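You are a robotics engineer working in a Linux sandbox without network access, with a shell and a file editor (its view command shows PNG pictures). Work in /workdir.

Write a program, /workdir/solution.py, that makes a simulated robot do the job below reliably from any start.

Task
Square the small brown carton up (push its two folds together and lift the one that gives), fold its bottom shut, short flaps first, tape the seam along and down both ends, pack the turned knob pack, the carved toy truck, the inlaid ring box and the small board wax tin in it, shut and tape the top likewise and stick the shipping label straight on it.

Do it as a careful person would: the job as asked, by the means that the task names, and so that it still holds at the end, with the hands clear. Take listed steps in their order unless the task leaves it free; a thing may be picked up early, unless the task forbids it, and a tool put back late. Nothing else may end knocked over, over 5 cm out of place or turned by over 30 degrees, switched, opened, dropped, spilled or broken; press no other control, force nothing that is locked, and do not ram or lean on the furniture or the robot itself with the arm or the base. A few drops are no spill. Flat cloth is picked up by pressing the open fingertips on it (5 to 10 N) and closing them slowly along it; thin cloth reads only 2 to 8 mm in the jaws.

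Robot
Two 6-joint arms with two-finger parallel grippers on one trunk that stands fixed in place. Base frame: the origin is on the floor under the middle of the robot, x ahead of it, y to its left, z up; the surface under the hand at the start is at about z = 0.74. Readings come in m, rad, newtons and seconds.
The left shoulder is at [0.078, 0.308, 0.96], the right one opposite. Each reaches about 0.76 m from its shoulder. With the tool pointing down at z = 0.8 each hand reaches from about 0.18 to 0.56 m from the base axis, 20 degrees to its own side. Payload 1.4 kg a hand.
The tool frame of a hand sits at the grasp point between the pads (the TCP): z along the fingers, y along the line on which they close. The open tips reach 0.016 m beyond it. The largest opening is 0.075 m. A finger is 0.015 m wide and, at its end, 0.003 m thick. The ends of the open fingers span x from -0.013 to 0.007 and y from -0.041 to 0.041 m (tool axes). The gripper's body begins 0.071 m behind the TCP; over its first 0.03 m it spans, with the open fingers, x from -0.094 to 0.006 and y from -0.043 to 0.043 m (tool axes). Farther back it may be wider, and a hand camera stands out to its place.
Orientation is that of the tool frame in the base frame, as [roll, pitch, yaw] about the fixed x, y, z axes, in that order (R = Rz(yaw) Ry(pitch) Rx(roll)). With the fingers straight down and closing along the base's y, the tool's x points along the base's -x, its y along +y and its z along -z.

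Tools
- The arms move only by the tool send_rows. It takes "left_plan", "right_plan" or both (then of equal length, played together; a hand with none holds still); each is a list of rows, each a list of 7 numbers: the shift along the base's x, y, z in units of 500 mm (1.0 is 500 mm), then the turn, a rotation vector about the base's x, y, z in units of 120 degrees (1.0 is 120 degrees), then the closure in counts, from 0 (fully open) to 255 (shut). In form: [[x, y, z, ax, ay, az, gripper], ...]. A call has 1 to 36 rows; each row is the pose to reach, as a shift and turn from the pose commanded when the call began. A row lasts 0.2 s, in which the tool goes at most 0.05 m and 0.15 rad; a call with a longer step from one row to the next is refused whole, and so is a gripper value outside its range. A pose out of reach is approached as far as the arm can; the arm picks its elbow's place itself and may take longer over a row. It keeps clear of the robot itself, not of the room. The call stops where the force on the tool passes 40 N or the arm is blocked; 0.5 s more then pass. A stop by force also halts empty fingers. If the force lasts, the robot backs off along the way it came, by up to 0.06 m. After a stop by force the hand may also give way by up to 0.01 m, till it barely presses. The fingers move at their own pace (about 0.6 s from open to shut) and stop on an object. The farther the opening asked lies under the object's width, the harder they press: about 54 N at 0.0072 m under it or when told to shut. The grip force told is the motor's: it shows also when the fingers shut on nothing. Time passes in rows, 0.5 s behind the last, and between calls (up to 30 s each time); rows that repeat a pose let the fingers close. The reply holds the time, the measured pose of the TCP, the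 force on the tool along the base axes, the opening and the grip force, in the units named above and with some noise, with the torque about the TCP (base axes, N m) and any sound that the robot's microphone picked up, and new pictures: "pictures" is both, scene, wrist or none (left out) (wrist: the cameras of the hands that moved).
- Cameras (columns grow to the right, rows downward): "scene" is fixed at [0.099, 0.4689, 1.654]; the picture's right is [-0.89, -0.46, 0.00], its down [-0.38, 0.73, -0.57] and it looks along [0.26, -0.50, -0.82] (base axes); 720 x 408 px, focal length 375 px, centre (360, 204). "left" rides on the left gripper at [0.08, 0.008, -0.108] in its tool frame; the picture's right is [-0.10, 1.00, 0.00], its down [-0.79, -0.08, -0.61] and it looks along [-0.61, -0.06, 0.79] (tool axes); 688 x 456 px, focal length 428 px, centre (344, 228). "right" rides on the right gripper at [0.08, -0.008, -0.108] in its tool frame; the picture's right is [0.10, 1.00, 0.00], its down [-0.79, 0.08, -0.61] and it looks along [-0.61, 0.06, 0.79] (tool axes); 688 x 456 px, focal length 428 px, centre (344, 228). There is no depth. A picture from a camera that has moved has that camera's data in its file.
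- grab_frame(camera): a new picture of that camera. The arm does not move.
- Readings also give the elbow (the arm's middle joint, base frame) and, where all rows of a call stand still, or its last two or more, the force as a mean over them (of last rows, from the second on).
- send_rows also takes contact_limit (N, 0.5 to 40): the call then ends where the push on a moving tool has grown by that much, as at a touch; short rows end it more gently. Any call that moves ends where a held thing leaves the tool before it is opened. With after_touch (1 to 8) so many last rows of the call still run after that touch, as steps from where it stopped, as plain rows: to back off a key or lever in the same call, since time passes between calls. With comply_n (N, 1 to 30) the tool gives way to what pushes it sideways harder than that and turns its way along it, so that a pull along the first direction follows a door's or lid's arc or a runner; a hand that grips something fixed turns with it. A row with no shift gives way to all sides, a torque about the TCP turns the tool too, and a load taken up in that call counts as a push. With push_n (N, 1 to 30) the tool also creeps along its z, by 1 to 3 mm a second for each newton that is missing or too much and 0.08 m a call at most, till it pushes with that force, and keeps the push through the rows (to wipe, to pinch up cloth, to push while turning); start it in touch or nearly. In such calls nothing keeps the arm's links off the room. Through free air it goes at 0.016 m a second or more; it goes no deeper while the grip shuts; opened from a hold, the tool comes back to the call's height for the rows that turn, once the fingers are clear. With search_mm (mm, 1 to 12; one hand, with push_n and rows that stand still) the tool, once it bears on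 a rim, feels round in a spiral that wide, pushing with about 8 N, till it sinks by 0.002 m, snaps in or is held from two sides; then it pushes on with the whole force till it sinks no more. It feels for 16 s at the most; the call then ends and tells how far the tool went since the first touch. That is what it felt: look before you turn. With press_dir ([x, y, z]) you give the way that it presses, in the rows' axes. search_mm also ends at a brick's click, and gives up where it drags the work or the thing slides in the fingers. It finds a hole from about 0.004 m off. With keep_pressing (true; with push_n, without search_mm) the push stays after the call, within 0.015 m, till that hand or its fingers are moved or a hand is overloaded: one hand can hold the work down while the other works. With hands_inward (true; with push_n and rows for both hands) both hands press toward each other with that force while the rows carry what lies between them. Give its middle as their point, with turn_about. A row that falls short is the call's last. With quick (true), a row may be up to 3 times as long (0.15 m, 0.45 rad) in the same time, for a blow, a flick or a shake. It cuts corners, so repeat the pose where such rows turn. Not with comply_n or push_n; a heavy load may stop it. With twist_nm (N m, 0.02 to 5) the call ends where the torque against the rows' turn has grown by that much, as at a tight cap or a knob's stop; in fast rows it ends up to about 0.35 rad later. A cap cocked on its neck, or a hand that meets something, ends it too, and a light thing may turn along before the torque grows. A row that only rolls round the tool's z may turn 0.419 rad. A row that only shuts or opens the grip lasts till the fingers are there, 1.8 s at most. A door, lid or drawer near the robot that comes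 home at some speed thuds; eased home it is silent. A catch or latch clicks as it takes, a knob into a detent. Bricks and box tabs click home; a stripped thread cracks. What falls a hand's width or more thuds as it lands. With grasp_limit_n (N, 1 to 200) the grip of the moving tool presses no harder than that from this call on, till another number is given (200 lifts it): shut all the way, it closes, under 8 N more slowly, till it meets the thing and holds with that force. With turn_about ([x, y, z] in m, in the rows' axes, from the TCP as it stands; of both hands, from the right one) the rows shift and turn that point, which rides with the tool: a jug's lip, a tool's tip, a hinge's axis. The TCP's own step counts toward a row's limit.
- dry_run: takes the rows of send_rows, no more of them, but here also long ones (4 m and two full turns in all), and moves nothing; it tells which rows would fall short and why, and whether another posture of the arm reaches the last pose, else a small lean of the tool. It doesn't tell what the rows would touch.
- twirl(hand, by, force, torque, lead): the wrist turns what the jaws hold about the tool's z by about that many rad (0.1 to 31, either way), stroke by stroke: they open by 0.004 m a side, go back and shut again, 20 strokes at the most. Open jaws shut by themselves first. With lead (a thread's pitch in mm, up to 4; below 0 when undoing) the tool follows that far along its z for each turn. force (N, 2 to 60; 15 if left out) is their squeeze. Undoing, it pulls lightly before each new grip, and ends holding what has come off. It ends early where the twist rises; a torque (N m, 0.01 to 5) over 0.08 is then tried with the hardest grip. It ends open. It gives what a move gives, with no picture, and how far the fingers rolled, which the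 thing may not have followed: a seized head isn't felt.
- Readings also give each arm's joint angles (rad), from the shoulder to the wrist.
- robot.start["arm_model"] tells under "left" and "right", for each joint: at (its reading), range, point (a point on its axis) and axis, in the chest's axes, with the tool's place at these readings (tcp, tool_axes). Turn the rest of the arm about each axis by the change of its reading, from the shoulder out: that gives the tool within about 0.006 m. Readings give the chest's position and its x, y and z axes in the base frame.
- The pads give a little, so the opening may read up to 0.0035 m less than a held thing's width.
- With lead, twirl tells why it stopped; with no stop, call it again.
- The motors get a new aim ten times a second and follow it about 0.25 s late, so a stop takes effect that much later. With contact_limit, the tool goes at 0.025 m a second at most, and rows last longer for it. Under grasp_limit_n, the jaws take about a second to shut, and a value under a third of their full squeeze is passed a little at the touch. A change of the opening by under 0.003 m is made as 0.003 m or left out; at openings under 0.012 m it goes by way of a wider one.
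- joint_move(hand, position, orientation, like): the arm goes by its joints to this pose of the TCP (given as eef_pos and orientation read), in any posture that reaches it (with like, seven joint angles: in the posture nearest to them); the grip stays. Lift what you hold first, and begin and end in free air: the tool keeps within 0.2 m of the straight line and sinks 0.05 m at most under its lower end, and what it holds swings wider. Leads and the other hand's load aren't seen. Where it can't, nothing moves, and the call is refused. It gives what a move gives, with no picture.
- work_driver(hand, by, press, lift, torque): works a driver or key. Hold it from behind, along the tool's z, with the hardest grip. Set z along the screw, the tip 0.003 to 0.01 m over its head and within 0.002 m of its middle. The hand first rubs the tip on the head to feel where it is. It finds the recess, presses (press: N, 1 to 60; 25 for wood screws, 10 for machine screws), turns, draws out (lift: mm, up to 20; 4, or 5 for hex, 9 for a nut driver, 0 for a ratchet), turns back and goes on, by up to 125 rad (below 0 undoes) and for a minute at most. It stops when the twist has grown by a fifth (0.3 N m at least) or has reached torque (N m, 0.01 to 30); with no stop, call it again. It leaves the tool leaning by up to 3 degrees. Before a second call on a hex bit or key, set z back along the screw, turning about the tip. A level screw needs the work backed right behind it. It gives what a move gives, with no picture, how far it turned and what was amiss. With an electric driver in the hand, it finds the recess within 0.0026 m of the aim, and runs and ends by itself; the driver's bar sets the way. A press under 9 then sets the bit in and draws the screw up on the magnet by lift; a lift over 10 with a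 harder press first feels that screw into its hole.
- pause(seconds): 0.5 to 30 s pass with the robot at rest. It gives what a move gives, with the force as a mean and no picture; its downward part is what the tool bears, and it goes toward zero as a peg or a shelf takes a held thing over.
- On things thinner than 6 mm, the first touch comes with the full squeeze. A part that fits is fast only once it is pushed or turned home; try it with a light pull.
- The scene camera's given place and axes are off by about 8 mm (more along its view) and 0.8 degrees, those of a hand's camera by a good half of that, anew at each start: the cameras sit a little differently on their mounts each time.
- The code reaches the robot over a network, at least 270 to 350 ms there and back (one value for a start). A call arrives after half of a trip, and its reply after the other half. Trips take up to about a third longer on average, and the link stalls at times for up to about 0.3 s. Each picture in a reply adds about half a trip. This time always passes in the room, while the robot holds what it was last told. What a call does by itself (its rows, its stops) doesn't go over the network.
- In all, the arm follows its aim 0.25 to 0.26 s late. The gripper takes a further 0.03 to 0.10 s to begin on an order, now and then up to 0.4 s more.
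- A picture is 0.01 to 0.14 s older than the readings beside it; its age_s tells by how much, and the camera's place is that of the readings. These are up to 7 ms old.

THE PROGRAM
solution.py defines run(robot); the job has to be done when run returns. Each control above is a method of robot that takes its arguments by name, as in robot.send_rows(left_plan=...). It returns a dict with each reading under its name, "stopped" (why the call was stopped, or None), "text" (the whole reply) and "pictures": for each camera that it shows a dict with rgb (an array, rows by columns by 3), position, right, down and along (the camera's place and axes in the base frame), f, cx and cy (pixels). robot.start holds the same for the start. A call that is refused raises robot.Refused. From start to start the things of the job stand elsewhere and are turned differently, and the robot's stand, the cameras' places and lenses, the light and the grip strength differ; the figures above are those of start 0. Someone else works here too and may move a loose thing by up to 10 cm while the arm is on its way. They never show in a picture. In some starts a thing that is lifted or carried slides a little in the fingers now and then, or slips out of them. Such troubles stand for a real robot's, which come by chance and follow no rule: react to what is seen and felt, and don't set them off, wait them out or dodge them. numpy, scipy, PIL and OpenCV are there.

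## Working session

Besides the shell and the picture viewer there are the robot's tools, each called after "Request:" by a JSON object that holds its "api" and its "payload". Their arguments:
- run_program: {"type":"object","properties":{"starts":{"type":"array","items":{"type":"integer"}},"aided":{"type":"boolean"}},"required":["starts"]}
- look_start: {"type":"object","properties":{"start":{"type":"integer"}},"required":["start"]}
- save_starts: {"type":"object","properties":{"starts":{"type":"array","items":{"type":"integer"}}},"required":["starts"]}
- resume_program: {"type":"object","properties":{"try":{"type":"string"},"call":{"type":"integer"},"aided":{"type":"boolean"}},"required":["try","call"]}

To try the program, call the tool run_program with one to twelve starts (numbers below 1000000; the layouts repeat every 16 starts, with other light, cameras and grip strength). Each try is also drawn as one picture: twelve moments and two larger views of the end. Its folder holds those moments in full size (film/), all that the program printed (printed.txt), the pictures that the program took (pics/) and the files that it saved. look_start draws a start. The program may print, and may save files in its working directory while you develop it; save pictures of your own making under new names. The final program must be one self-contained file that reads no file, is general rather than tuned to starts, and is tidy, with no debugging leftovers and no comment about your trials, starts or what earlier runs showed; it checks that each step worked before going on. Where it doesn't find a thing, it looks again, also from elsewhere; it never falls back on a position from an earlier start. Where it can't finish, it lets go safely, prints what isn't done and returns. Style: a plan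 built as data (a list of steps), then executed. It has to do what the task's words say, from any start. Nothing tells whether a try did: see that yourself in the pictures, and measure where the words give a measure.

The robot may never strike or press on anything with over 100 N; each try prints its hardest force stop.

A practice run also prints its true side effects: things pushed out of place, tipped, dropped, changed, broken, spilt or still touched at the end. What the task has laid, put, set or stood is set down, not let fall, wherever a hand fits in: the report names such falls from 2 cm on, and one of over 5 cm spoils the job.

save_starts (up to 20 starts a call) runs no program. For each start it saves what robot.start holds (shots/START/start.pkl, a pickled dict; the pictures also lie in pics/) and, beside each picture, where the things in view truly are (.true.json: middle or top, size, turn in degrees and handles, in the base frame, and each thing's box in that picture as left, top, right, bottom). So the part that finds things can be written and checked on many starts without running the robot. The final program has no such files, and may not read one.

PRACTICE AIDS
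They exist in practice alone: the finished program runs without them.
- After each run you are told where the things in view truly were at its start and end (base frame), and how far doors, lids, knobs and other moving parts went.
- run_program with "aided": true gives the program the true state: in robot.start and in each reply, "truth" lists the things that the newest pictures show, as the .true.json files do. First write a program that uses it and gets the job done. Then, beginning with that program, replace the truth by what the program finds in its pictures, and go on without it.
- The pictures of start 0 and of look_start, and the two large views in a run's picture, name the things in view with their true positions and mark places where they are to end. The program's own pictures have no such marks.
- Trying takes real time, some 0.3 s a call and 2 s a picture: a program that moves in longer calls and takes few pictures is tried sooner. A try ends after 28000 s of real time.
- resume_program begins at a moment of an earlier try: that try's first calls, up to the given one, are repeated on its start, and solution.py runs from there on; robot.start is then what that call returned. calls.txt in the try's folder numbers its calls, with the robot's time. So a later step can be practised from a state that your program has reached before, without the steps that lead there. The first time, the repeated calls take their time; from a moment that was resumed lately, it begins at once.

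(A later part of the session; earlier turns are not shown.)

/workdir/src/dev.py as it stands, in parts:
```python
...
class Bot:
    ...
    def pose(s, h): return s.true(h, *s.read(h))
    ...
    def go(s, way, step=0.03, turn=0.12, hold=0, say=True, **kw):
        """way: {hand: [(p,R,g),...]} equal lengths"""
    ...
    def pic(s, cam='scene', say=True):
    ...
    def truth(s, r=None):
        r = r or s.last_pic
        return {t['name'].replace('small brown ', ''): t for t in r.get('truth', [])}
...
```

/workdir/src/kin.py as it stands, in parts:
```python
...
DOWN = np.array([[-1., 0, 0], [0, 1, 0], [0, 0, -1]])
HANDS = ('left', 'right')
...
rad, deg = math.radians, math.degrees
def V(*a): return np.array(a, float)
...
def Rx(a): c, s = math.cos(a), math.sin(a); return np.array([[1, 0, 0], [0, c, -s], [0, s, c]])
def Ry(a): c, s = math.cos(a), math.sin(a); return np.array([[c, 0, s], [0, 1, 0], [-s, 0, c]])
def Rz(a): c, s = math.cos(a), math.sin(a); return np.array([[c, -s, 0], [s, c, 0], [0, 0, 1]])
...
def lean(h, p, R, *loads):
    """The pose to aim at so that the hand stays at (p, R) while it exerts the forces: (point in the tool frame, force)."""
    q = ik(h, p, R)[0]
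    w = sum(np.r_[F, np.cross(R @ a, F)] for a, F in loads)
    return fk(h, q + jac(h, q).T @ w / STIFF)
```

Request:
{"api": "run_program", "payload": {"starts": [9], "aided": true}}

```text
start 9: the program ran to its end; ended at 21 s after 12 calls; force stops 0; side effects: gp carton right is still touched; gp carton left is still touched; picture: runs/010_start9/film.png
truly, at the start (base frame, m): small brown carton middle [0.464, -0.133, 0.742], turned -95.0 degrees; turned knob pack middle [0.32, 0.332, 0.758], turned -18.0 degrees; small brown carton inside top [0.419, -0.129, 0.818], turned -95.0 degrees; carved toy truck middle [0.323, 0.158, 0.759], turned -51.0 degrees; inlaid ring box middle [0.426, 0.146, 0.759], turned -104.0 degrees; small board wax tin middle [0.573, 0.263, 0.755], turned -50.0 degrees; shipping label middle [0.575, 0.106, 0.815], turned -115.0 degrees; small brown carton left bottom flap middle [0.382, -0.091, 0.748], turned to 0.0 degrees (shut 90.0, open 0.0); small brown carton front bottom flap middle [0.375, -0.125, 0.742], turned to 0.0 degrees (shut 90.0, open 0.0); small brown carton left wall middle [0.467, -0.098, 0.748], turned to 2.0 degrees (shut 90.0, open 0.0); small brown carton back bottom flap middle [0.362, -0.274, 0.751], turned to 0.0 degrees (shut 90.0, open 0.0); small brown carton left top flap middle [0.552, -0.106, 0.748], turned to 0.0 degrees (shut 90.0, open 0.0); small brown carton back wall middle [0.45, -0.283, 0.751], turned to 178.0 degrees (shut 90.0, open 0.0); small brown carton front top flap middle [0.552, -0.141, 0.742], turned to 0.0 degrees (shut 90.0, open 0.0); label feeder middle [0.599, 0.095, 0.777], turned -115.0 degrees; small brown carton back top flap middle [0.538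, -0.291, 0.751], turned to 0.0 degrees (shut 90.0, open 0.0)
truly, at the end (base frame, m): small brown carton middle [0.466, -0.136, 0.772], turned -94.0 degrees; turned knob pack middle [0.32, 0.332, 0.758], turned -18.0 degrees; small brown carton inside top [0.423, -0.112, 0.846], turned -94.0 degrees; carved toy truck middle [0.323, 0.158, 0.759], turned -51.0 degrees; inlaid ring box middle [0.426, 0.146, 0.759], turned -104.0 degrees; small board wax tin middle [0.573, 0.263, 0.755], turned -50.0 degrees; shipping label middle [0.575, 0.106, 0.815], turned -115.0 degrees; small brown carton left wall middle [0.468, -0.101, 0.769], turned to 2.0 degrees (shut 90.0, open 0.0); small brown carton right wall middle [0.454, -0.313, 0.826], turned to 2.0 degrees (shut 90.0, open 0.0); small brown carton left top flap middle [0.553, -0.106, 0.769], turned to 0.0 degrees (shut 90.0, open 0.0); small brown carton left bottom flap middle [0.383, -0.095, 0.768], turned to 0.0 degrees (shut 90.0, open 0.0); small brown carton right bottom flap middle [0.369, -0.307, 0.825], turned to -0.0 degrees (shut 90.0, open 0.0); small brown carton back wall middle [0.456, -0.277, 0.822], turned to 178.0 degrees (shut 90.0, open 0.0); small brown carton front top flap middle [0.554, -0.142, 0.772], turned to 0.0 degrees (shut 90.0, open 0.0); small brown carton front bottom flap middle [0.377, -0.13, 0.772], turned to 0.0 degrees (shut 90.0, open 0.0); small brown carton back bottom flap middle [0.368, -0.271, 0.822], turned to 0.0 degrees (shut 90.0, open 0.0)
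truly, parts that move: small brown carton left bottom flap turns from 90 (shut) to 0 (open) degrees: 0 at the start, 0 to 0 on the way, 0 at the end; small brown carton front bottom flap turns from 90 (shut) to 0 (open) degrees: 0 at the start, 0 to 0 on the way, 0 at the end; small brown carton left wall turns from 90 (shut) to 0 (open) degrees: 2 at the start, 2 to 2 on the way, 2 at the end; small brown carton back bottom flap turns from 90 (shut) to 0 (open) degrees: 0 at the start, 0 to 0 on the way, 0 at the end; small brown carton left top flap turns from 90 (shut) to 0 (open) degrees: 0 at the start, 0 to 0 on the way, 0 at the end; small brown carton back wall turns from 90 (shut) to 0 (open) degrees: 178 at the start, 178 to 178 on the way, 178 at the end; small brown carton front top flap turns from 90 (shut) to 0 (open) degrees: 0 at the start, 0 to 0 on the way, 0 at the end; small brown carton back top flap turns from 90 (shut) to 0 (open) degrees: 0 at the start, 0 to 0 on the way, 0 at the end
#1 l [-133.    3.  106.] F [-4. -6. -1.] r [276.  -1. 122.] F [-2. -5. -0.]
#2 l [-126.    5.   20.] F [-1.  0.  0.] r [277.   2.  17.] F [-1. -1.  1.]
#3 l [-129.   -2.    2.] F [-1. -1.  4.] r [276.   0.   4.] F [-1. -2.  2.]
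#4 l [-107.   -4.    2.] F [-8. -7.  4.] r [267.   1.   4.] F [6. 3. 4.]
#5 l [-104.   -3.    4.] F [-11.  -2.   3.] r [265.   0.   4.] F [12.  1.  3.]
#6 pic lW=2 bW=178 lt=0 lb=0 bb=0 ft=0 fb=0 bt=0 |carton [0.463, -0.139, 0.742] -95.0 0 |inside [0.419, -0.135, 0.818] -95.0  |gun [0.476, -0.512, 0.769] 0.0 0
#7 l [-104.   -3.    4.] F [-11.  -1.   3.] r [263.   0.  20.] F [11. -1. -1.]
#8 pic lW=2 bW=178 lt=0 lb=0 bb=0 ft=0 fb=0 bt=0 |carton [0.463, -0.139, 0.746] -95.0 2 |inside [0.419, -0.132, 0.823] -95.0  |gun [0.476, -0.512, 0.769] 0.0 0
#9 l [-104.   -3.    4.] F [-11.  -2.   3.] r [258.   4.  64.] F [ 7. -3.  1.]
#10 pic lW=2 lt=0 lb=0 bW=178 ft=0 fb=0 bb=0 bt=0 |carton [0.464, -0.138, 0.759] -95.0 9 |inside [0.421, -0.123, 0.835] -95.0  |gun [0.476, -0.512, 0.769] 0.0 0
#11 l [-105.   -3.    4.] F [-12.  -0.   3.] r [246.   9. 107.] F [14.  2.  2.]
#12 pic lW=2 lt=0 lb=0 bW=178 ft=0 fb=0 bb=0 bt=0 |carton [0.466, -0.136, 0.772] -94.0 16 |inside [0.423, -0.112, 0.846] -94.0  |gun [0.476, -0.512, 0.769] 0.0 0
```

```bash
cd /workdir; ls; ls runs src tools; cat src/kin.py; cat src/dev.py
```

```text
__pycache__
pics
runs
shots
solution.py
src
start0
tools
runs:
002_start7
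003_start7
004_start15
004_start9
005_start15
005_start9
006_start9
007_start9
008_start9
009_start9
010_start9

src:
base0.py
dev.py
e1.py
e2.py
e3.py
e4.py
e5.py
kin.py
vis0.py

tools:
ba.py
cal1.py
cal2.py
common.py
crop.py
dry.py
mk.sh
pnp.py
sheet.py
top.py
import math, time, pickle
import numpy as np
import cv2
from scipy.spatial.transform import Rotation as Rot

TABLE = 0.74
DOWN = np.array([[-1., 0, 0], [0, 1, 0], [0, 0, -1]])
HANDS = ('left', 'right')
SIDE = {'left': 1, 'right': -1}
rad, deg = math.radians, math.degrees
def V(*a): return np.array(a, float)
def rotv(v): return Rot.from_rotvec(v).as_matrix()
def logR(R): return Rot.from_matrix(R).as_rotvec()
def Rx(a): c, s = math.cos(a), math.sin(a); return np.array([[1, 0, 0], [0, c, -s], [0, s, c]])
def Ry(a): c, s = math.cos(a), math.sin(a); return np.array([[c, 0, s], [0, 1, 0], [-s, 0, c]])
def Rz(a): c, s = math.cos(a), math.sin(a); return np.array([[c, -s, 0], [s, c, 0], [0, 0, 1]])
def unit(v): return np.asarray(v, float) / np.linalg.norm(v)
norm = np.linalg.norm
Q_LO = V(-2.583, -1.536, 0.035, -1.536, 0.035, -2.059)
Q_HI = V(3.019, 2.059, 3.054, 1.536, 3.107, 2.059)
UPPER, FORE, FORE_UP, WRIST = 0.264, math.hypot(0.245, 0.06), math.atan2(0.06, 0.245), 0.074
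TCP_OFF = V(0.044, 0, 0.1663)
def fk(h, q, full=False):
    s = SIDE[h]; Z = Rz(-s * q[0])
    sh = V(0.06, 0.3 * s, 0.96) + Z[:, 0] * 0.02
    a = q[1]; el = sh + Z @ V(math.sin(a), 0, math.cos(a)) * UPPER
    a += q[2] - math.pi / 2; wr = el + Z @ V(math.cos(a - FORE_UP), 0, -math.sin(a - FORE_UP)) * FORE
    A = Z @ Ry(a + q[3] - math.pi / 2); w = wr - A[:, 2] * WRIST
    B = A @ Rx(s * (q[4] - math.pi / 2)); R = B @ Rz(s * q[5]) @ DOWN
    p = w + R @ TCP_OFF
    if full: return p, R, np.array([V(0.06, 0.3 * s, 0.96), sh, el, wr, w, w]), np.array([V(0, 0, -s), Z[:, 1], Z[:, 1], Z[:, 1], s * A[:, 0], s * B[:, 2]])
    return p, R
def jac(h, q):
    p, R, P, A = fk(h, q, True)
    return np.vstack([np.cross(A, p - P).T, A.T])
def ik(h, p, R):
    """Joint angles and the margin to the nearest joint limit (negative: out of reach)."""
    s = SIDE[h]; w = p - R @ TCP_OFF - V(0.06, 0.3 * s, 0.96)
    yaw = math.atan2(w[1], w[0]); M = Rz(-yaw) @ R @ DOWN
    a5 = -math.asin(max(-1, min(1, M[1, 2]))); pitch = math.atan2(M[0, 2], M[2, 2]); a6 = math.atan2(M[1, 0], M[1, 1])
    x = math.hypot(w[0], w[1]) - 0.02 + WRIST * math.sin(pitch); z = w[2] + WRIST * math.cos(pitch)
    d = math.hypot(x, z); c = (d * d - UPPER ** 2 - FORE ** 2) / (2 * UPPER * FORE)
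    bend = math.acos(max(-1, min(1, c)))
    q2 = math.atan2(x, z) - math.atan2(FORE * math.sin(bend), UPPER + FORE * math.cos(bend)); q3 = bend + FORE_UP
    q = V(-s * yaw, q2, q3, pitch - q2 - q3 + math.pi, s * a5 + math.pi / 2, s * a6)
    return q, min((q - Q_LO).min(), (Q_HI - q).min(), (UPPER + FORE - d) * 10)
def tool(az=0, tilt=0, roll=0): return Rz(rad(az)) @ Ry(-rad(tilt)) @ DOWN @ Rz(rad(roll))
STIFF = V(65, 65, 65, 12, 10, 10)
def lean(h, p, R, *loads):
    """The pose to aim at so that the hand stays at (p, R) while it exerts the forces: (point in the tool frame, force)."""
    q = ik(h, p, R)[0]
    w = sum(np.r_[F, np.cross(R @ a, F)] for a, F in loads)
    return fk(h, q + jac(h, q).T @ w / STIFF)
class Unreach(Exception): pass
DQ = {9: {'right': [0.48, -1.35, 1.37, -0.92, 0.66, -3.43], 'left': [-1.55, 0.12, 1.03, 2.88, -0.75, -1.78]},
      15: {'right': [-0.32, 0.36, -1.2, 3.05, 0.37, 0.26], 'left': [-0.85, -0.6, 1.12, 0.04, -0.6, -1.97]}}
class Bot:
    def __init__(s, robot, start=9, cmd=None):
        s.r = robot; s.last = robot.start; s.log = []
        s.dq = {h: np.radians(DQ[start][h]) for h in HANDS}
        s.cmd = {h: s.read(h) for h in HANDS}
        s.g = {h: 0 if robot.start[h + '_finger_gap'] > 0.07 else 255 for h in s.cmd}
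        if cmd:
            r = pickle.load(open(cmd[0], 'rb'))
            r = [a for a in r if a.get('n') == cmd[1]][0]
            s.cmd, s.g = r['cmd'], r['g']
        s.n = cmd[1] if cmd else 0
    def note(s, r):
        s.n += 1; r = dict(r); r['n'] = s.n; r['cmd'] = dict(s.cmd); r['g'] = dict(s.g); s.log.append(r)
    def read(s, h):
        return np.array(s.last[h + '_eef_pos']), Rot.from_euler('xyz', s.last[h + '_orientation']).as_matrix()
    def true(s, h, p, R): return fk(h, ik(h, p, R)[0] + s.dq[h])
    def pose(s, h): return s.true(h, *s.read(h))
    def aim(s, h): return s.true(h, *s.cmd[h])
    def q(s, h): return np.array(s.last[h + '_joint angles'])[[0, 1, 3, 4, 5, 6]]
    def go(s, way, step=0.03, turn=0.12, hold=0, say=True, **kw):
        """way: {hand: [(p,R,g),...]} equal lengths"""
        n = len(next(iter(way.values())))
        cur = {h: (*s.aim(h), s.g[h]) for h in way}
        rows = {h: [] for h in way}
        for k in range(n):
            tg = {h: [a if a is not None else b for a, b in zip(list(way[h][k]) + [None] * 2, cur[h])] for h in way}
            m = max(1, *[math.ceil(max(norm(tg[h][0] - cur[h][0]) / step, norm(logR(tg[h][1] @ cur[h][1].T)) / turn) - 1e-6) for h in way])
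            for h in way:
                w = logR(tg[h][1] @ cur[h][1].T)
                for j in range(1, m + 1):
                    p, R = cur[h][0] + (tg[h][0] - cur[h][0]) * j / m, rotv(w * j / m) @ cur[h][1]
                    q, mg = ik(h, p, R); q = q - s.dq[h]
                    if min((q - Q_LO).min(), (Q_HI - q).min()) < 0.005 or norm(fk(h, q + s.dq[h])[0] - p) > 1e-4:
                        s.save(); raise Unreach(f'{h} wp {k} p={np.round(p,3)} q={np.round(q,2)} m={mg:.3f}')
                    rows[h].append((*fk(h, q), tg[h][2]))
                cur[h] = tg[h]
        for h in way: rows[h] += [rows[h][-1]] * hold
        N = len(rows[h])
        pics = kw.pop('pictures', None)
        for a in range(0, N, 36):
            args = {}
            for h in way:
                p0, R0 = s.cmd[h]
                args[h + '_plan'] = [[*map(float, (p - p0) / 0.5), *map(float, logR(R @ R0.T) / rad(120)), int(g)] for p, R, g in rows[h][a:a + 36]]
            if pics and a + 36 >= N: args['pictures'] = pics
            s.last = s.r.send_rows(**args, **kw)
            for h in way:
                p, R, g = rows[h][a:a + 36][-1]
                s.cmd[h] = (p, R); s.g[h] = g
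            extra = [l for l in s.last['text'].split('\n') if not l.startswith(('left_', 'right_', 'chest', 'time_s', 'left joints', 'right joints', 'pictures'))]
            if extra: print('  NOTE', extra)
            bad = s.last['stopped'] or 'out of reach' in s.last['text']
            if bad:
                for h in way: s.cmd[h] = s.read(h)
            s.note(s.last)
            if bad: break
        if say:
            for h in way: s.say(h)
        return s.last
    def say(s, h):
        p, R = s.pose(h); a, A = s.aim(h)
        f = lambda v, k=0: ' '.join(f'{x:.{k}f}' for x in v)
        print(f"#{s.n} {h[0]} p[{f(p*1000)}] e[{f((p-a)*1000)}] r[{f(np.degrees(logR(R@A.T)))}] F[{f(s.last[h+'_wrist_force'])}] gap {s.last[h+'_finger_gap']*1000:.1f}/{s.last[h+'_grip_force']:.0f}")
    def mv(s, h, p=None, R=None, g=None, **kw):
        return s.go({h: [(p, R, g)]}, **kw)
    def jmv(s, h, p, R, n=8, **kw):
        a, e = ik(h, *s.aim(h))[0], ik(h, p, R)[0]
        return s.go({h: [fk(h, a + (e - a) * k / n) for k in range(1, n + 1)]}, **kw)
    def settle(s, h, p, R, n=2, **kw):
        for _ in range(n):
            a, A = s.aim(h); m, M = s.pose(h)
            s.mv(h, a + p - m, R @ M.T @ A, hold=1, **kw)
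    def pic(s, cam='scene', say=True):
        s.last_pic = s.r.grab_frame(camera=cam)
        s.note(s.last_pic)
        T = s.truth()
        if say:
            o = ' '.join(f"{''.join(w[0] for w in n.split()[1:-1])}{'W' if 'wall' in n else ''}={t['now']:.0f}" for n, t in T.items() if 'now' in t)
            for n in ('carton', 'carton inside', 'red tape gun'):
                if n in T: o += f" |{n.split()[-1]} {T[n].get('centre', T[n].get('top'))} {T[n]['yaw']} {T[n].get('tilt', '')}"
            print(f'#{s.n} pic', o)
        return s.last_pic
    def truth(s, r=None):
        r = r or s.last_pic
        return {t['name'].replace('small brown ', ''): t for t in r.get('truth', [])}
    def save(s, name='log.pkl'):
        pickle.dump([s.r.start] + s.log, open(name, 'wb'))
def run(robot):
    b = make(robot)
    try: main(b)
    finally: b.save()
```

```bash
cd /workdir; cat src/e3.py; cat src/vis0.py; cat tools/dry.py tools/mk.sh; cat shots/9/pics/000_scene.true.json | head -100
```

```text
def make(robot): return Bot(robot, 9)
TIP = V(-0.003, 0, 0.016)
def main(b):
    C = Rz(rad(-95.2)); O = V(0.464, -0.133, 0.74)
    W = lambda x, y, z: O + C @ V(x, y, z)
    def hand(tilt, fwd): return C @ Ry(rad(tilt)) @ Rx(rad(fwd)) @ Rz(rad(90)) @ DOWN
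    def tip(h, x, z, tilt, F=(0, 0)):
        R = hand(tilt, 12 if h == 'left' else 0); return (*lean(h, W(x, 0, z) - R @ TIP, R, (TIP, C @ V(F[0], 0, F[1]))), 255)
    def both(l, r, **k):
        b.go({'left': [tip('left', *l)], 'right': [tip('right', *r)]}, say=False, **k); say()
    def say():
        o = f'#{b.n}'
        for h in HANDS:
            p, R = b.pose(h); o += f" {h[0]} {np.round(C.T @ (p + R @ TIP - O) * 1000)} F {np.round(C.T @ b.last[h + '_wrist_force'])}"
        print(o)
    both((-0.13, 0.10, -10), (0.275, 0.12, 5))
    both((-0.125, 0.01, -10), (0.275, 0.01, 5), step=0.02)
    both((-0.125, 0.0, -10, (0, -3)), (0.275, 0.0, 5, (0, -2)), step=0.01, hold=1)
    both((-0.113, 0.0, -10, (4, -3)), (0.263, 0.0, 5, (-4, -2)), step=0.01, hold=1)
    both((-0.113, 0.0, -10, (10, -3)), (0.263, 0.0, 5, (-10, 0)), step=0.01, hold=2)
    b.pic()
    for a0, a1 in [(2, 10), (10, 25), (25, 50)]:
        way = []
        for a in np.linspace(a0, a1, 6)[1:]:
            r = rad(a); f = 10 if a < 15 else 6 if a < 30 else 3
            way.append(tip('right', 0.113 + 0.148 * math.cos(r), 0.148 * math.sin(r) - 0.004, min(5 + a, 40), (-f, 2)))
        b.go({'right': way}, step=0.01, hold=1, say=False); say()
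        b.pic()
CL, CW, CH, CT = 0.22, 0.15, 0.101, 0.0035
FL_LONG, FL_SHORT, SLOT = 0.0755, 0.0755, 0.0035
def carton_boxes(skew, flaps):
    """Boxes (centre, axes, half) in the front wall's frame (origin on its outer face). flaps: bottom F,R,B,L then top F,R,B,L."""
    c, s = math.cos(skew), math.sin(skew)
    P = [V(-CL / 2, 0, CT), V(CL / 2, 0, CT)]
    P += [P[1] + CW * V(c, 0, s), P[0] + CW * V(c, 0, s)]
    out = []; Y = V(0, 1, 0)
    for i in range(4):
        a, b = P[i], P[(i + 1) % 4]; w = np.linalg.norm(b - a); u = (b - a) / w
        n = np.cross(u, Y); long = i % 2 == 0
        hh = CH / 2 if long else CH / 2 - CT
        out.append(((a + b) / 2 - n * CT / 2, np.c_[u, Y, n], V(w / 2, hh, CT / 2)))
        for k, sg in enumerate((-1, 1)):
            f = flaps[4 * k + i]; ln = FL_LONG if long else FL_SHORT
            d = sg * Y * math.cos(f) + n * math.sin(f); m = n * math.cos(f) - sg * Y * math.sin(f)
            out.append(((a + b) / 2 + sg * hh * Y + d * ln / 2 - m * CT / 2, np.c_[u, d, m], V(w / 2 - SLOT, ln / 2, CT / 2)))
    return out
def placed(boxes, R, t): return [(R @ c + t, R @ A, h) for c, A, h in boxes]
SIGNS = np.array([[a, b, c] for a in (-1, 1) for b in (-1, 1) for c in (-1, 1)], float)
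EDGES = [(i, j) for i in range(8) for j in range(i) if bin(i ^ j).count('1') == 1]
def corners(boxes): return np.array([c + (SIGNS * h) @ A.T for c, A, h in boxes])
class View:
    def __init__(s, pic):
        s.rgb = pic['rgb']; s.f = pic['f']; s.c = V(pic['cx'] - 0.5, pic['cy'] - 0.5)
        u, _, vt = np.linalg.svd(np.array([pic['right'], pic['down'], pic['along']]).T)
        s.R = u @ vt; s.p = V(*pic['position'])
    def px(s, X):
        v = (np.asarray(X) - s.p) @ s.R
        return v[..., :2] / np.maximum(v[..., 2:], 0.01) * s.f + s.c
    def ray(s, uv):
        uv = (np.asarray(uv, float) - s.c) / s.f
        return np.concatenate([uv, np.ones_like(uv[..., :1])], -1) @ s.R.T
    def on_z(s, uv, z):
        d = s.ray(uv)
        return s.p + d * ((z - s.p[2]) / d[..., 2:])
def ray_hits(o, D, boxes):
    """Least t at which each ray o + t D meets a box (inf: none)."""
    best = np.full(len(D), np.inf)
    for c, A, h in boxes:
        oo = (o - c) @ A; dd = D @ A; dd[np.abs(dd) < 1e-9] = 1e-9
        a = (-h - oo) / dd; b = (h - oo) / dd
        t0 = np.minimum(a, b).max(1); t1 = np.maximum(a, b).min(1)
        best = np.where((t0 < t1) & (t0 > 0), np.minimum(best, t0), best)
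    return best
def outline(view, boxes, gap=0.008):
    """Samples on the outline: (box, corner i, corner j, share), outward normals."""
    C = corners(boxes); S = []
    for b in range(len(boxes)):
        for i, j in EDGES:
            n = int(np.linalg.norm(C[b, i] - C[b, j]) / gap)
            S += [(b, i, j, (k + 0.5) / n) for k in range(n)]
    S = np.array(S); ix = S[:, :3].astype(int)
    A, B = C[ix[:, 0], ix[:, 1]], C[ix[:, 0], ix[:, 2]]
    X = A + (B - A) * S[:, 3:]; uv = view.px(X); d = view.px(X + (B - A) * 0.01) - uv
    d /= np.linalg.norm(d, axis=1)[:, None] + 1e-9; n = d[:, ::-1] * [1, -1]
    hit = lambda k: np.isfinite(ray_hits(view.p, view.ray(uv + n * k), boxes))
    a, b, a2, b2 = hit(0.15), hit(-0.15), hit(4), hit(-4)
    ok = (a != b) & (a2 == a) & (b2 == b) & (((X - view.p) @ view.R[:, 2]) > 0.03)
    n[a] *= -1
    return S[ok], n[ok]
def at(boxes, S):
    C = corners(boxes); ix = S[:, :3].astype(int)
    return C[ix[:, 0], ix[:, 1]] * (1 - S[:, 3:]) + C[ix[:, 0], ix[:, 2]] * S[:, 3:]
def seek(field, uv, n, reach, w=3):
    """Offset along n of the step from 1 to 0 in field (nan: unknown)."""
    k = np.arange(-reach - w, reach + w + 1)
    g = (uv[:, None] + n[:, None] * k[None, :, None]).astype('float32')
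    prof = cv2.remap(field, g[..., 0], g[..., 1], cv2.INTER_LINEAR, borderMode=cv2.BORDER_CONSTANT, borderValue=np.nan)
    m = 2 * reach + 1
    sc = sum(prof[:, w - j:w - j + m] - prof[:, w + j:w + j + m] for j in range(1, w + 1)) / w
    sc = np.nan_to_num(sc, nan=-1)
    i = np.argmax(sc - 0.3 * np.abs(k[w:-w]) / reach, 1).clip(1, m - 2); r = np.arange(len(uv))
    a, b, c = sc[r, i - 1], sc[r, i], sc[r, i + 1]
    return i - reach + np.clip(0.5 * (c - a) / np.maximum(2 * b - a - c, 1e-3), -1, 1), (b > 0.5) & (np.minimum(a, c) > 0)
# runs solution.py against an ideal robot to catch slips before a real try
import runpy, sys, pickle, numpy as np
from scipy.spatial.transform import Rotation as Rot
class R:
    Refused=Exception
    def __init__(s,st): s.start=st; s.st=dict(st)
    def send_rows(s,**k):
        for h in('left','right'):
            if h+'_plan' in k:
                P=np.array(k[h+'_plan']);assert len(P)<=36
                s.st[h+'_eef_pos']=np.array(s.st[h+'_eef_pos'])+P[-1,:3]*0.5
                s.st[h+'_orientation']=(Rot.from_rotvec(P[-1,3:6]*np.radians(120))*Rot.from_euler('xyz',s.st[h+'_orientation'])).as_euler('xyz')
        return dict(s.st,text='')
    def grab_frame(s,**k): return dict(s.st)
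    def pause(s,**k): return dict(s.st)
if len(sys.argv)>2: st=[a for a in pickle.load(open(sys.argv[1],'rb')) if a.get('n',-1)<=int(sys.argv[2]) and 'left_eef_pos' in a][-1]
else: st=pickle.load(open(f'/workdir/shots/{sys.argv[1]}/start.pkl','rb'))
import os,io,contextlib; os.chdir('/tmp')
with contextlib.redirect_stdout(io.StringIO()): runpy.run_path('/workdir/solution.py')['run'](R(st))
print('dry ok')
#!/bin/bash
cd /workdir; cat "$@" > solution.py; python3 -m py_compile solution.py
{"time_s": 0.0, "things": [{"name": "small brown carton", "centre": [0.464, -0.133, 0.742], "size": [0.22, 0.101, 0.004], "yaw": -95.0, "tilt": 0, "foot_top_z": [0.74, 0.743]}, {"name": "turned knob pack", "centre": [0.32, 0.332, 0.758], "size": [0.08, 0.048, 0.036], "yaw": -18.0, "tilt": 0, "foot_top_z": [0.74, 0.776], "box": [135, 155, 181, 196]}, {"name": "small brown carton inside", "top": [0.419, -0.129, 0.818], "size": [0.208, 0.138], "yaw": -95.0}, {"name": "carved toy truck", "centre": [0.323, 0.158, 0.759], "size": [0.092, 0.044, 0.038], "yaw": -51.0, "tilt": 0, "foot_top_z": [0.74, 0.778], "box": [204, 202, 252, 229]}, {"name": "inlaid ring box", "centre": [0.426, 0.146, 0.759], "size": [0.052, 0.052, 0.038], "yaw": -104.0, "tilt": 0, "foot_top_z": [0.74, 0.778], "box": [241, 156, 279, 194]}, {"name": "small board wax tin", "centre": [0.573, 0.263, 0.755], "size": [0.056, 0.056, 0.03], "yaw": -50.0, "tilt": 0, "foot_top_z": [0.74, 0.77], "box": [238, 77, 266, 106]}, {"name": "shipping label", "centre": [0.575, 0.106, 0.815], "size": [0.076, 0.114, 0.0], "yaw": -115.0, "tilt": 0, "foot_top_z": [0.814, 0.816], "box": [279, 87, 347, 147]}, {"name": "small brown carton left bottom flap", "centre": [0.382, -0.091, 0.748], "handles": [[0.351, -0.112, 0.749]], "moves": "turns", "axis":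 [-0.09, -1.0, 0.03], "pivot": [0.42, -0.094, 0.748], "now": 0.0, "shut_open": [90.0, 0.0], "box": [357, 241, 387, 289]}, {"name": "small brown carton front bottom flap", "centre": [0.375, -0.125, 0.742], "handles": [[0.349, -0.087, 0.742]], "moves": "turns", "axis": [0.09, 1.0, 0.0], "pivot": [0.413, -0.129, 0.742], "now": 0.0, "shut_open": [90.0, 0.0], "box": [359, 261, 392, 312]}, {"name": "small brown carton left wall", "centre": [0.467, -0.098, 0.748], "moves": "turns", "axis": [-1.0, 0.09, 0.0], "pivot": [0.46, -0.173, 0.749], "now": 2.0, "shut_open": [90.0, 0.0], "box": [348, 181, 415, 260]}, {"name": "small brown carton back bottom flap", "centre": [0.362, -0.274, 0.751], "handles": [[0.329, -0.307, 0.751]], "moves": "turns", "axis": [-0.09, -1.0, 0.0], "pivot": [0.4, -0.278, 0.751], "now": 0.0, "shut_open": [90.0, 0.0], "box": [367, 262, 477, 359]}, {"name": "small brown carton left top flap", "centre": [0.552, -0.106, 0.748], "handles": [[0.581, -0.109, 0.748]], "moves": "turns", "axis": [0.09, 1.0, -0.03], "pivot": [0.514, -0.103, 0.748], "now": 0.0, "shut_open": [90.0, 0.0], "box": [357, 153, 435, 221]}, {"name": "small brown carton back wall", "centre": [0.45, -0.283, 0.751], "moves": "turns", "axis": [-1.0, 0.09, 0.0], "pivot": [0.44, -0.392, 0.749], "now": 178.0, "shut_open": [90.0, 0.0], "box": [387, 221, 507, 327]}, {"name": "small brown carton front top flap", "centre": [0.552, -0.141, 0.742], "handles": [[0.582, -0.144, 0.742]], "moves": "turns", "axis": [-0.09, -1.0, 0.0], "pivot": [0.514, -0.138, 0.742], "now": 0.0, "shut_open": [90.0, 0.0], "box": [379, 153, 438, 221]}, {"name": "label feeder", "centre": [0.599, 0.095, 0.777], "size": [0.12, 0.118, 0.075], "yaw": -115.0, "tilt": 0, "foot_top_z": [0.74, 0.815], "box": [285, 72, 364, 156]}, {"name": "small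 brown carton back top flap", "centre": [0.538, -0.291, 0.751], "handles": [[0.568, -0.293, 0.751]], "moves": "turns", "axis": [0.09, 1.0, 0.0], "pivot": [0.5, -0.287, 0.751], "now": 0.0, "shut_open": [90.0, 0.0], "box": [418, 193, 525, 284]}]}
```

View /workdir/runs/010_start9/film.png

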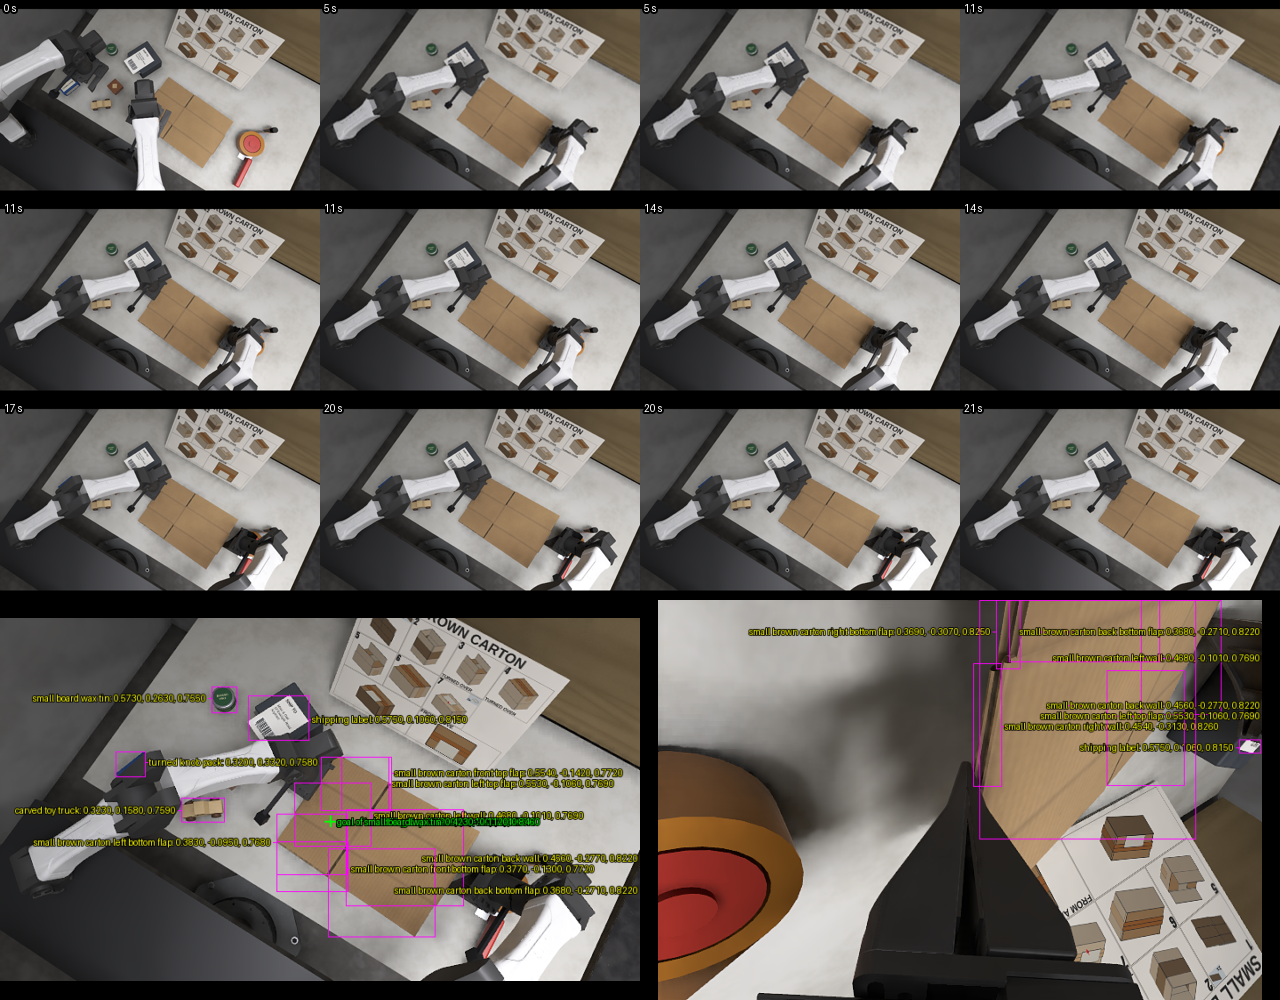

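```bash
cd /workdir; cat runs/010_start9/printed.txt runs/010_start9/calls.txt | cut -c1-250; ls start0/pics shots/9/pics; ls runs/010_start9/film
```

```text
#1 l [-133.    3.  106.] F [-4. -6. -1.] r [276.  -1. 122.] F [-2. -5. -0.]
#2 l [-126.    5.   20.] F [-1.  0.  0.] r [277.   2.  17.] F [-1. -1.  1.]
#3 l [-129.   -2.    2.] F [-1. -1.  4.] r [276.   0.   4.] F [-1. -2.  2.]
#4 l [-107.   -4.    2.] F [-8. -7.  4.] r [267.   1.   4.] F [6. 3. 4.]
#5 l [-104.   -3.    4.] F [-11.  -2.   3.] r [265.   0.   4.] F [12.  1.  3.]
#6 pic lW=2 bW=178 lt=0 lb=0 bb=0 ft=0 fb=0 bt=0 |carton [0.463, -0.139, 0.742] -95.0 0 |inside [0.419, -0.135, 0.818] -95.0  |gun [0.476, -0.512, 0.769] 0.0 0
#7 l [-104.   -3.    4.] F [-11.  -1.   3.] r [263.   0.  20.] F [11. -1. -1.]
#8 pic lW=2 bW=178 lt=0 lb=0 bb=0 ft=0 fb=0 bt=0 |carton [0.463, -0.139, 0.746] -95.0 2 |inside [0.419, -0.132, 0.823] -95.0  |gun [0.476, -0.512, 0.769] 0.0 0
#9 l [-104.   -3.    4.] F [-11.  -2.   3.] r [258.   4.  64.] F [ 7. -3.  1.]
#10 pic lW=2 lt=0 lb=0 bW=178 ft=0 fb=0 bb=0 bt=0 |carton [0.464, -0.138, 0.759] -95.0 9 |inside [0.421, -0.123, 0.835] -95.0  |gun [0.476, -0.512, 0.769] 0.0 0
#11 l [-105.   -3.    4.] F [-12.  -0.   3.] r [246.   9. 107.] F [14.  2.  2.]
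#12 pic lW=2 lt=0 lb=0 bW=178 ft=0 fb=0 bb=0 bt=0 |carton [0.466, -0.136, 0.772] -94.0 16 |inside [0.423, -0.112, 0.846] -94.0  |gun [0.476, -0.512, 0.769] 0.0 0
1 3.1 s send_rows
2 5.1 s send_rows
3 6.7 s send_rows
4 8.9 s send_rows
5 11.1 s send_rows
6 11.4 s grab_frame
7 13.8 s send_rows
8 14.1 s grab_frame
9 16.6 s send_rows
10 17.0 s grab_frame
11 20.2 s send_rows
12 20.5 s grab_frame
shots/9/pics:
000_left.json
000_left.png
000_left.true.json
000_right.json
000_right.png
000_right.true.json
000_scene.json
000_scene.png
000_scene.true.json

start0/pics:
000_left.json
000_left.png
000_right.json
000_right.png
000_scene.json
000_scene.png
00_0s.png
01_5s.png
02_5s.png
03_11s.png
04_11s.png
05_11s.png
06_14s.png
07_14s.png
08_17s.png
09_20s.png
10_20s.png
11_21s.png
```

```bash
cd /workdir; cat > src/e6.py <<'EOF'
def make(robot): return Bot(robot, 9, ('/workdir/runs/010_start9/log.pkl', 9))
TIP = V(-0.003, 0, 0.016)
def main(b):
    C = Rz(rad(-95.2)); O = V(0.464, -0.133, 0.74)
    W = lambda x, y, z: O + C @ V(x, y, z)
    def hand(tilt, fwd): return C @ Ry(rad(tilt)) @ Rx(rad(fwd)) @ Rz(rad(90)) @ DOWN
    def tip(h, x, z, tilt, F=(0, 0)):
        R = hand(tilt, 12 if h == 'left' else 0); return (*lean(h, W(x, 0, z) - R @ TIP, R, (TIP, C @ V(F[0], 0, F[1]))), 255)
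    def both(l, r, **k):
        b.go({'left': [tip('left', *l)], 'right': [tip('right', *r)]}, say=False, **k); say()
    def say():
        o = f'#{b.n}'
        for h in HANDS:
            p, R = b.pose(h); o += f" {h[0]} {np.round(C.T @ (p + R @ TIP - O) * 1000)} F {np.round(C.T @ b.last[h + '_wrist_force'])}"
        T = b.truth(b.last)
        print(o, [(n[7:], t['now']) for n, t in T.items() if 'wall' in n and 'now' in t], T.get('carton', {}).get('tilt'))
    for f in (2, -2, 12, 18, 24, 30, 35):
        both((-0.110, 0.0, -10, (max(f, 4), -3 - f * 0.15)), (0.256, 0.06, 30, (-f, -f * 0.15)), step=0.01, hold=1)
        if f in (-2, 35): b.pic()
EOF
tools/mk.sh src/kin.py src/dev.py src/e6.py && python3 tools/dry.py runs/010_start9/log.pkl 9
```

```text
dry ok
```

Request:
{"api": "resume_program", "payload": {"try": "010_start9", "call": 9, "aided": true}}

```text
start 9: the program ran to its end; ended at 35 s after 9 calls; force stops 0; side effects: none; picture: runs/011_start9/film.png
truly, at the start (base frame, m): small brown carton middle [0.464, -0.133, 0.742], turned -95.0 degrees; turned knob pack middle [0.32, 0.332, 0.758], turned -18.0 degrees; small brown carton inside top [0.419, -0.129, 0.818], turned -95.0 degrees; carved toy truck middle [0.323, 0.158, 0.759], turned -51.0 degrees; inlaid ring box middle [0.426, 0.146, 0.759], turned -104.0 degrees; small board wax tin middle [0.573, 0.263, 0.755], turned -50.0 degrees; shipping label middle [0.575, 0.106, 0.815], turned -115.0 degrees; small brown carton left bottom flap middle [0.382, -0.091, 0.748], turned to 0.0 degrees (shut 90.0, open 0.0); small brown carton front bottom flap middle [0.375, -0.125, 0.742], turned to 0.0 degrees (shut 90.0, open 0.0); small brown carton left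 wall middle [0.467, -0.098, 0.748], turned to 2.0 degrees (shut 90.0, open 0.0); small brown carton back bottom flap middle [0.362, -0.274, 0.751], turned to 0.0 degrees (shut 90.0, open 0.0); small brown carton left top flap middle [0.552, -0.106, 0.748], turned to 0.0 degrees (shut 90.0, open 0.0); small brown carton back wall middle [0.45, -0.283, 0.751], turned to 178.0 degrees (shut 90.0, open 0.0); small brown carton front top flap middle [0.552, -0.141, 0.742], turned to 0.0 degrees (shut 90.0, open 0.0); label feeder middle [0.599, 0.095, 0.777], turned -115.0 degrees; small brown carton back top flap middle [0.538, -0.291, 0.751], turned to 0.0 degrees (shut 90.0, open 0.0)
truly, at the end (base frame, m): small brown carton middle [0.459, -0.185, 0.742], turned -94.0 degrees; turned knob pack middle [0.32, 0.332, 0.758], turned -18.0 degrees; small brown carton inside top [0.414, -0.182, 0.818], turned -94.0 degrees; carved toy truck middle [0.323, 0.158, 0.759], turned -51.0 degrees; inlaid ring box middle [0.426, 0.146, 0.759], turned -104.0 degrees; small board wax tin middle [0.573, 0.263, 0.755], turned -50.0 degrees; shipping label middle [0.575, 0.106, 0.815], turned -115.0 degrees; small brown carton front bottom flap middle [0.37, -0.18, 0.742], turned to 0.0 degrees (shut 90.0, open 0.0); small brown carton left bottom flap middle [0.376, -0.145, 0.748], turned to 0.0 degrees (shut 90.0, open 0.0); small brown carton left wall middle [0.461, -0.15, 0.748], turned to 2.0 degrees (shut 90.0, open 0.0); small brown carton back bottom flap middle [0.361, -0.329, 0.751], turned to 0.1 degrees (shut 90.0, open 0.0); small brown carton back wall middle [0.45, -0.335, 0.751], turned to 178.0 degrees (shut 90.0, open 0.0); small brown carton front top flap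 middle [0.547, -0.191, 0.742], turned to -0.0 degrees (shut 90.0, open 0.0); small brown carton left top flap middle [0.546, -0.155, 0.748], turned to 0.0 degrees (shut 90.0, open 0.0); small brown carton back top flap middle [0.538, -0.34, 0.751], turned to 0.1 degrees (shut 90.0, open 0.0); red tape gun middle [0.476, -0.512, 0.769], turned 0.0 degrees
truly, parts that move: small brown carton left bottom flap turns from 90 (shut) to 0 (open) degrees: 0 at the start, 0 to 0 on the way, 0 at the end; small brown carton front bottom flap turns from 90 (shut) to 0 (open) degrees: 0 at the start, 0 to 0 on the way, 0 at the end; small brown carton left wall turns from 90 (shut) to 0 (open) degrees: 2 at the start, 2 to 2 on the way, 2 at the end; small brown carton back bottom flap turns from 90 (shut) to 0 (open) degrees: 0 at the start, 0 to 0.1 on the way, 0.1 at the end; small brown carton left top flap turns from 90 (shut) to 0 (open) degrees: 0 at the start, 0 to 0 on the way, 0 at the end; small brown carton back wall turns from 90 (shut) to 0 (open) degrees: 178 at the start, 178 to 178 on the way, 178 at the end; small brown carton front top flap turns from 90 (shut) to 0 (open) degrees: 0 at the start, 0 to 0 on the way, -0 at the end; small brown carton back top flap turns from 90 (shut) to 0 (open) degrees: 0 at the start, 0 to 0.1 on the way, 0.1 at the end
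#10 l [-107.   -4.    3.] F [-6. -3.  3.] r [261.   1.  57.] F [-0. -4. -0.] [('left wall', 2.0), ('back wall', 178.0)] 8
#11 l [-104.   -3.    3.] F [-4. -2.  2.] r [268.   1.  58.] F [ 0. -0. -1.] [('left wall', 2.0), ('back wall', 178.0)] 8
#12 pic lW=2 lt=0 lb=0 bW=178 ft=0 fb=0 bb=0 bt=0 |carton [0.463, -0.142, 0.757] -95.0 8 |inside [0.42, -0.127, 0.833] -95.0  |gun [0.476, -0.512, 0.769] 0.0 0
#13 l [-100.   -3.    4.] F [-13.  -3.   5.] r [262.   1.  58.] F [13. -1.  1.] [('left wall', 2.0), ('back wall', 178.0)] 8
#14 l [-97.  -3.   4.] F [-19.  -2.   5.] r [260.   1.  57.] F [20. -1.  3.] [('left wall', 2.0), ('back wall', 178.0)] 8
  NOTE ['stops so far: 1', 'stopped in row 6 (left hand): the arm was blocked (hand on something outside); the commanded pose is now the measured one']
#15 l [-102.   -7.    4.] F [-3. -4.  1.] r [273.   6.  48.] F [0. 1. 0.] [('left wall', 2.0), ('back wall', 178.0)] 0
  NOTE ['stops so far: 1']
#16 l [ 83. -60.  65.] F [-4. -4. -0.] r [106. -27. 107.] F [0. 1. 0.] [('left wall', 2.0), ('back wall', 178.0)] 0
  NOTE ['stops so far: 1']
#17 l [104. -75.  77.] F [-4. -1.  1.] r [ 89. -33. 113.] F [ 2. -2.  0.] [('left wall', 2.0), ('back wall', 178.0)] 0
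#18 pic fb=0 lb=0 lW=2 bb=0 bW=178 ft=-0 lt=0 bt=0 |carton [0.459, -0.185, 0.742] -94.0 0 |inside [0.414, -0.182, 0.818] -94.0  |gun [0.476, -0.512, 0.769] 0.0 0
```

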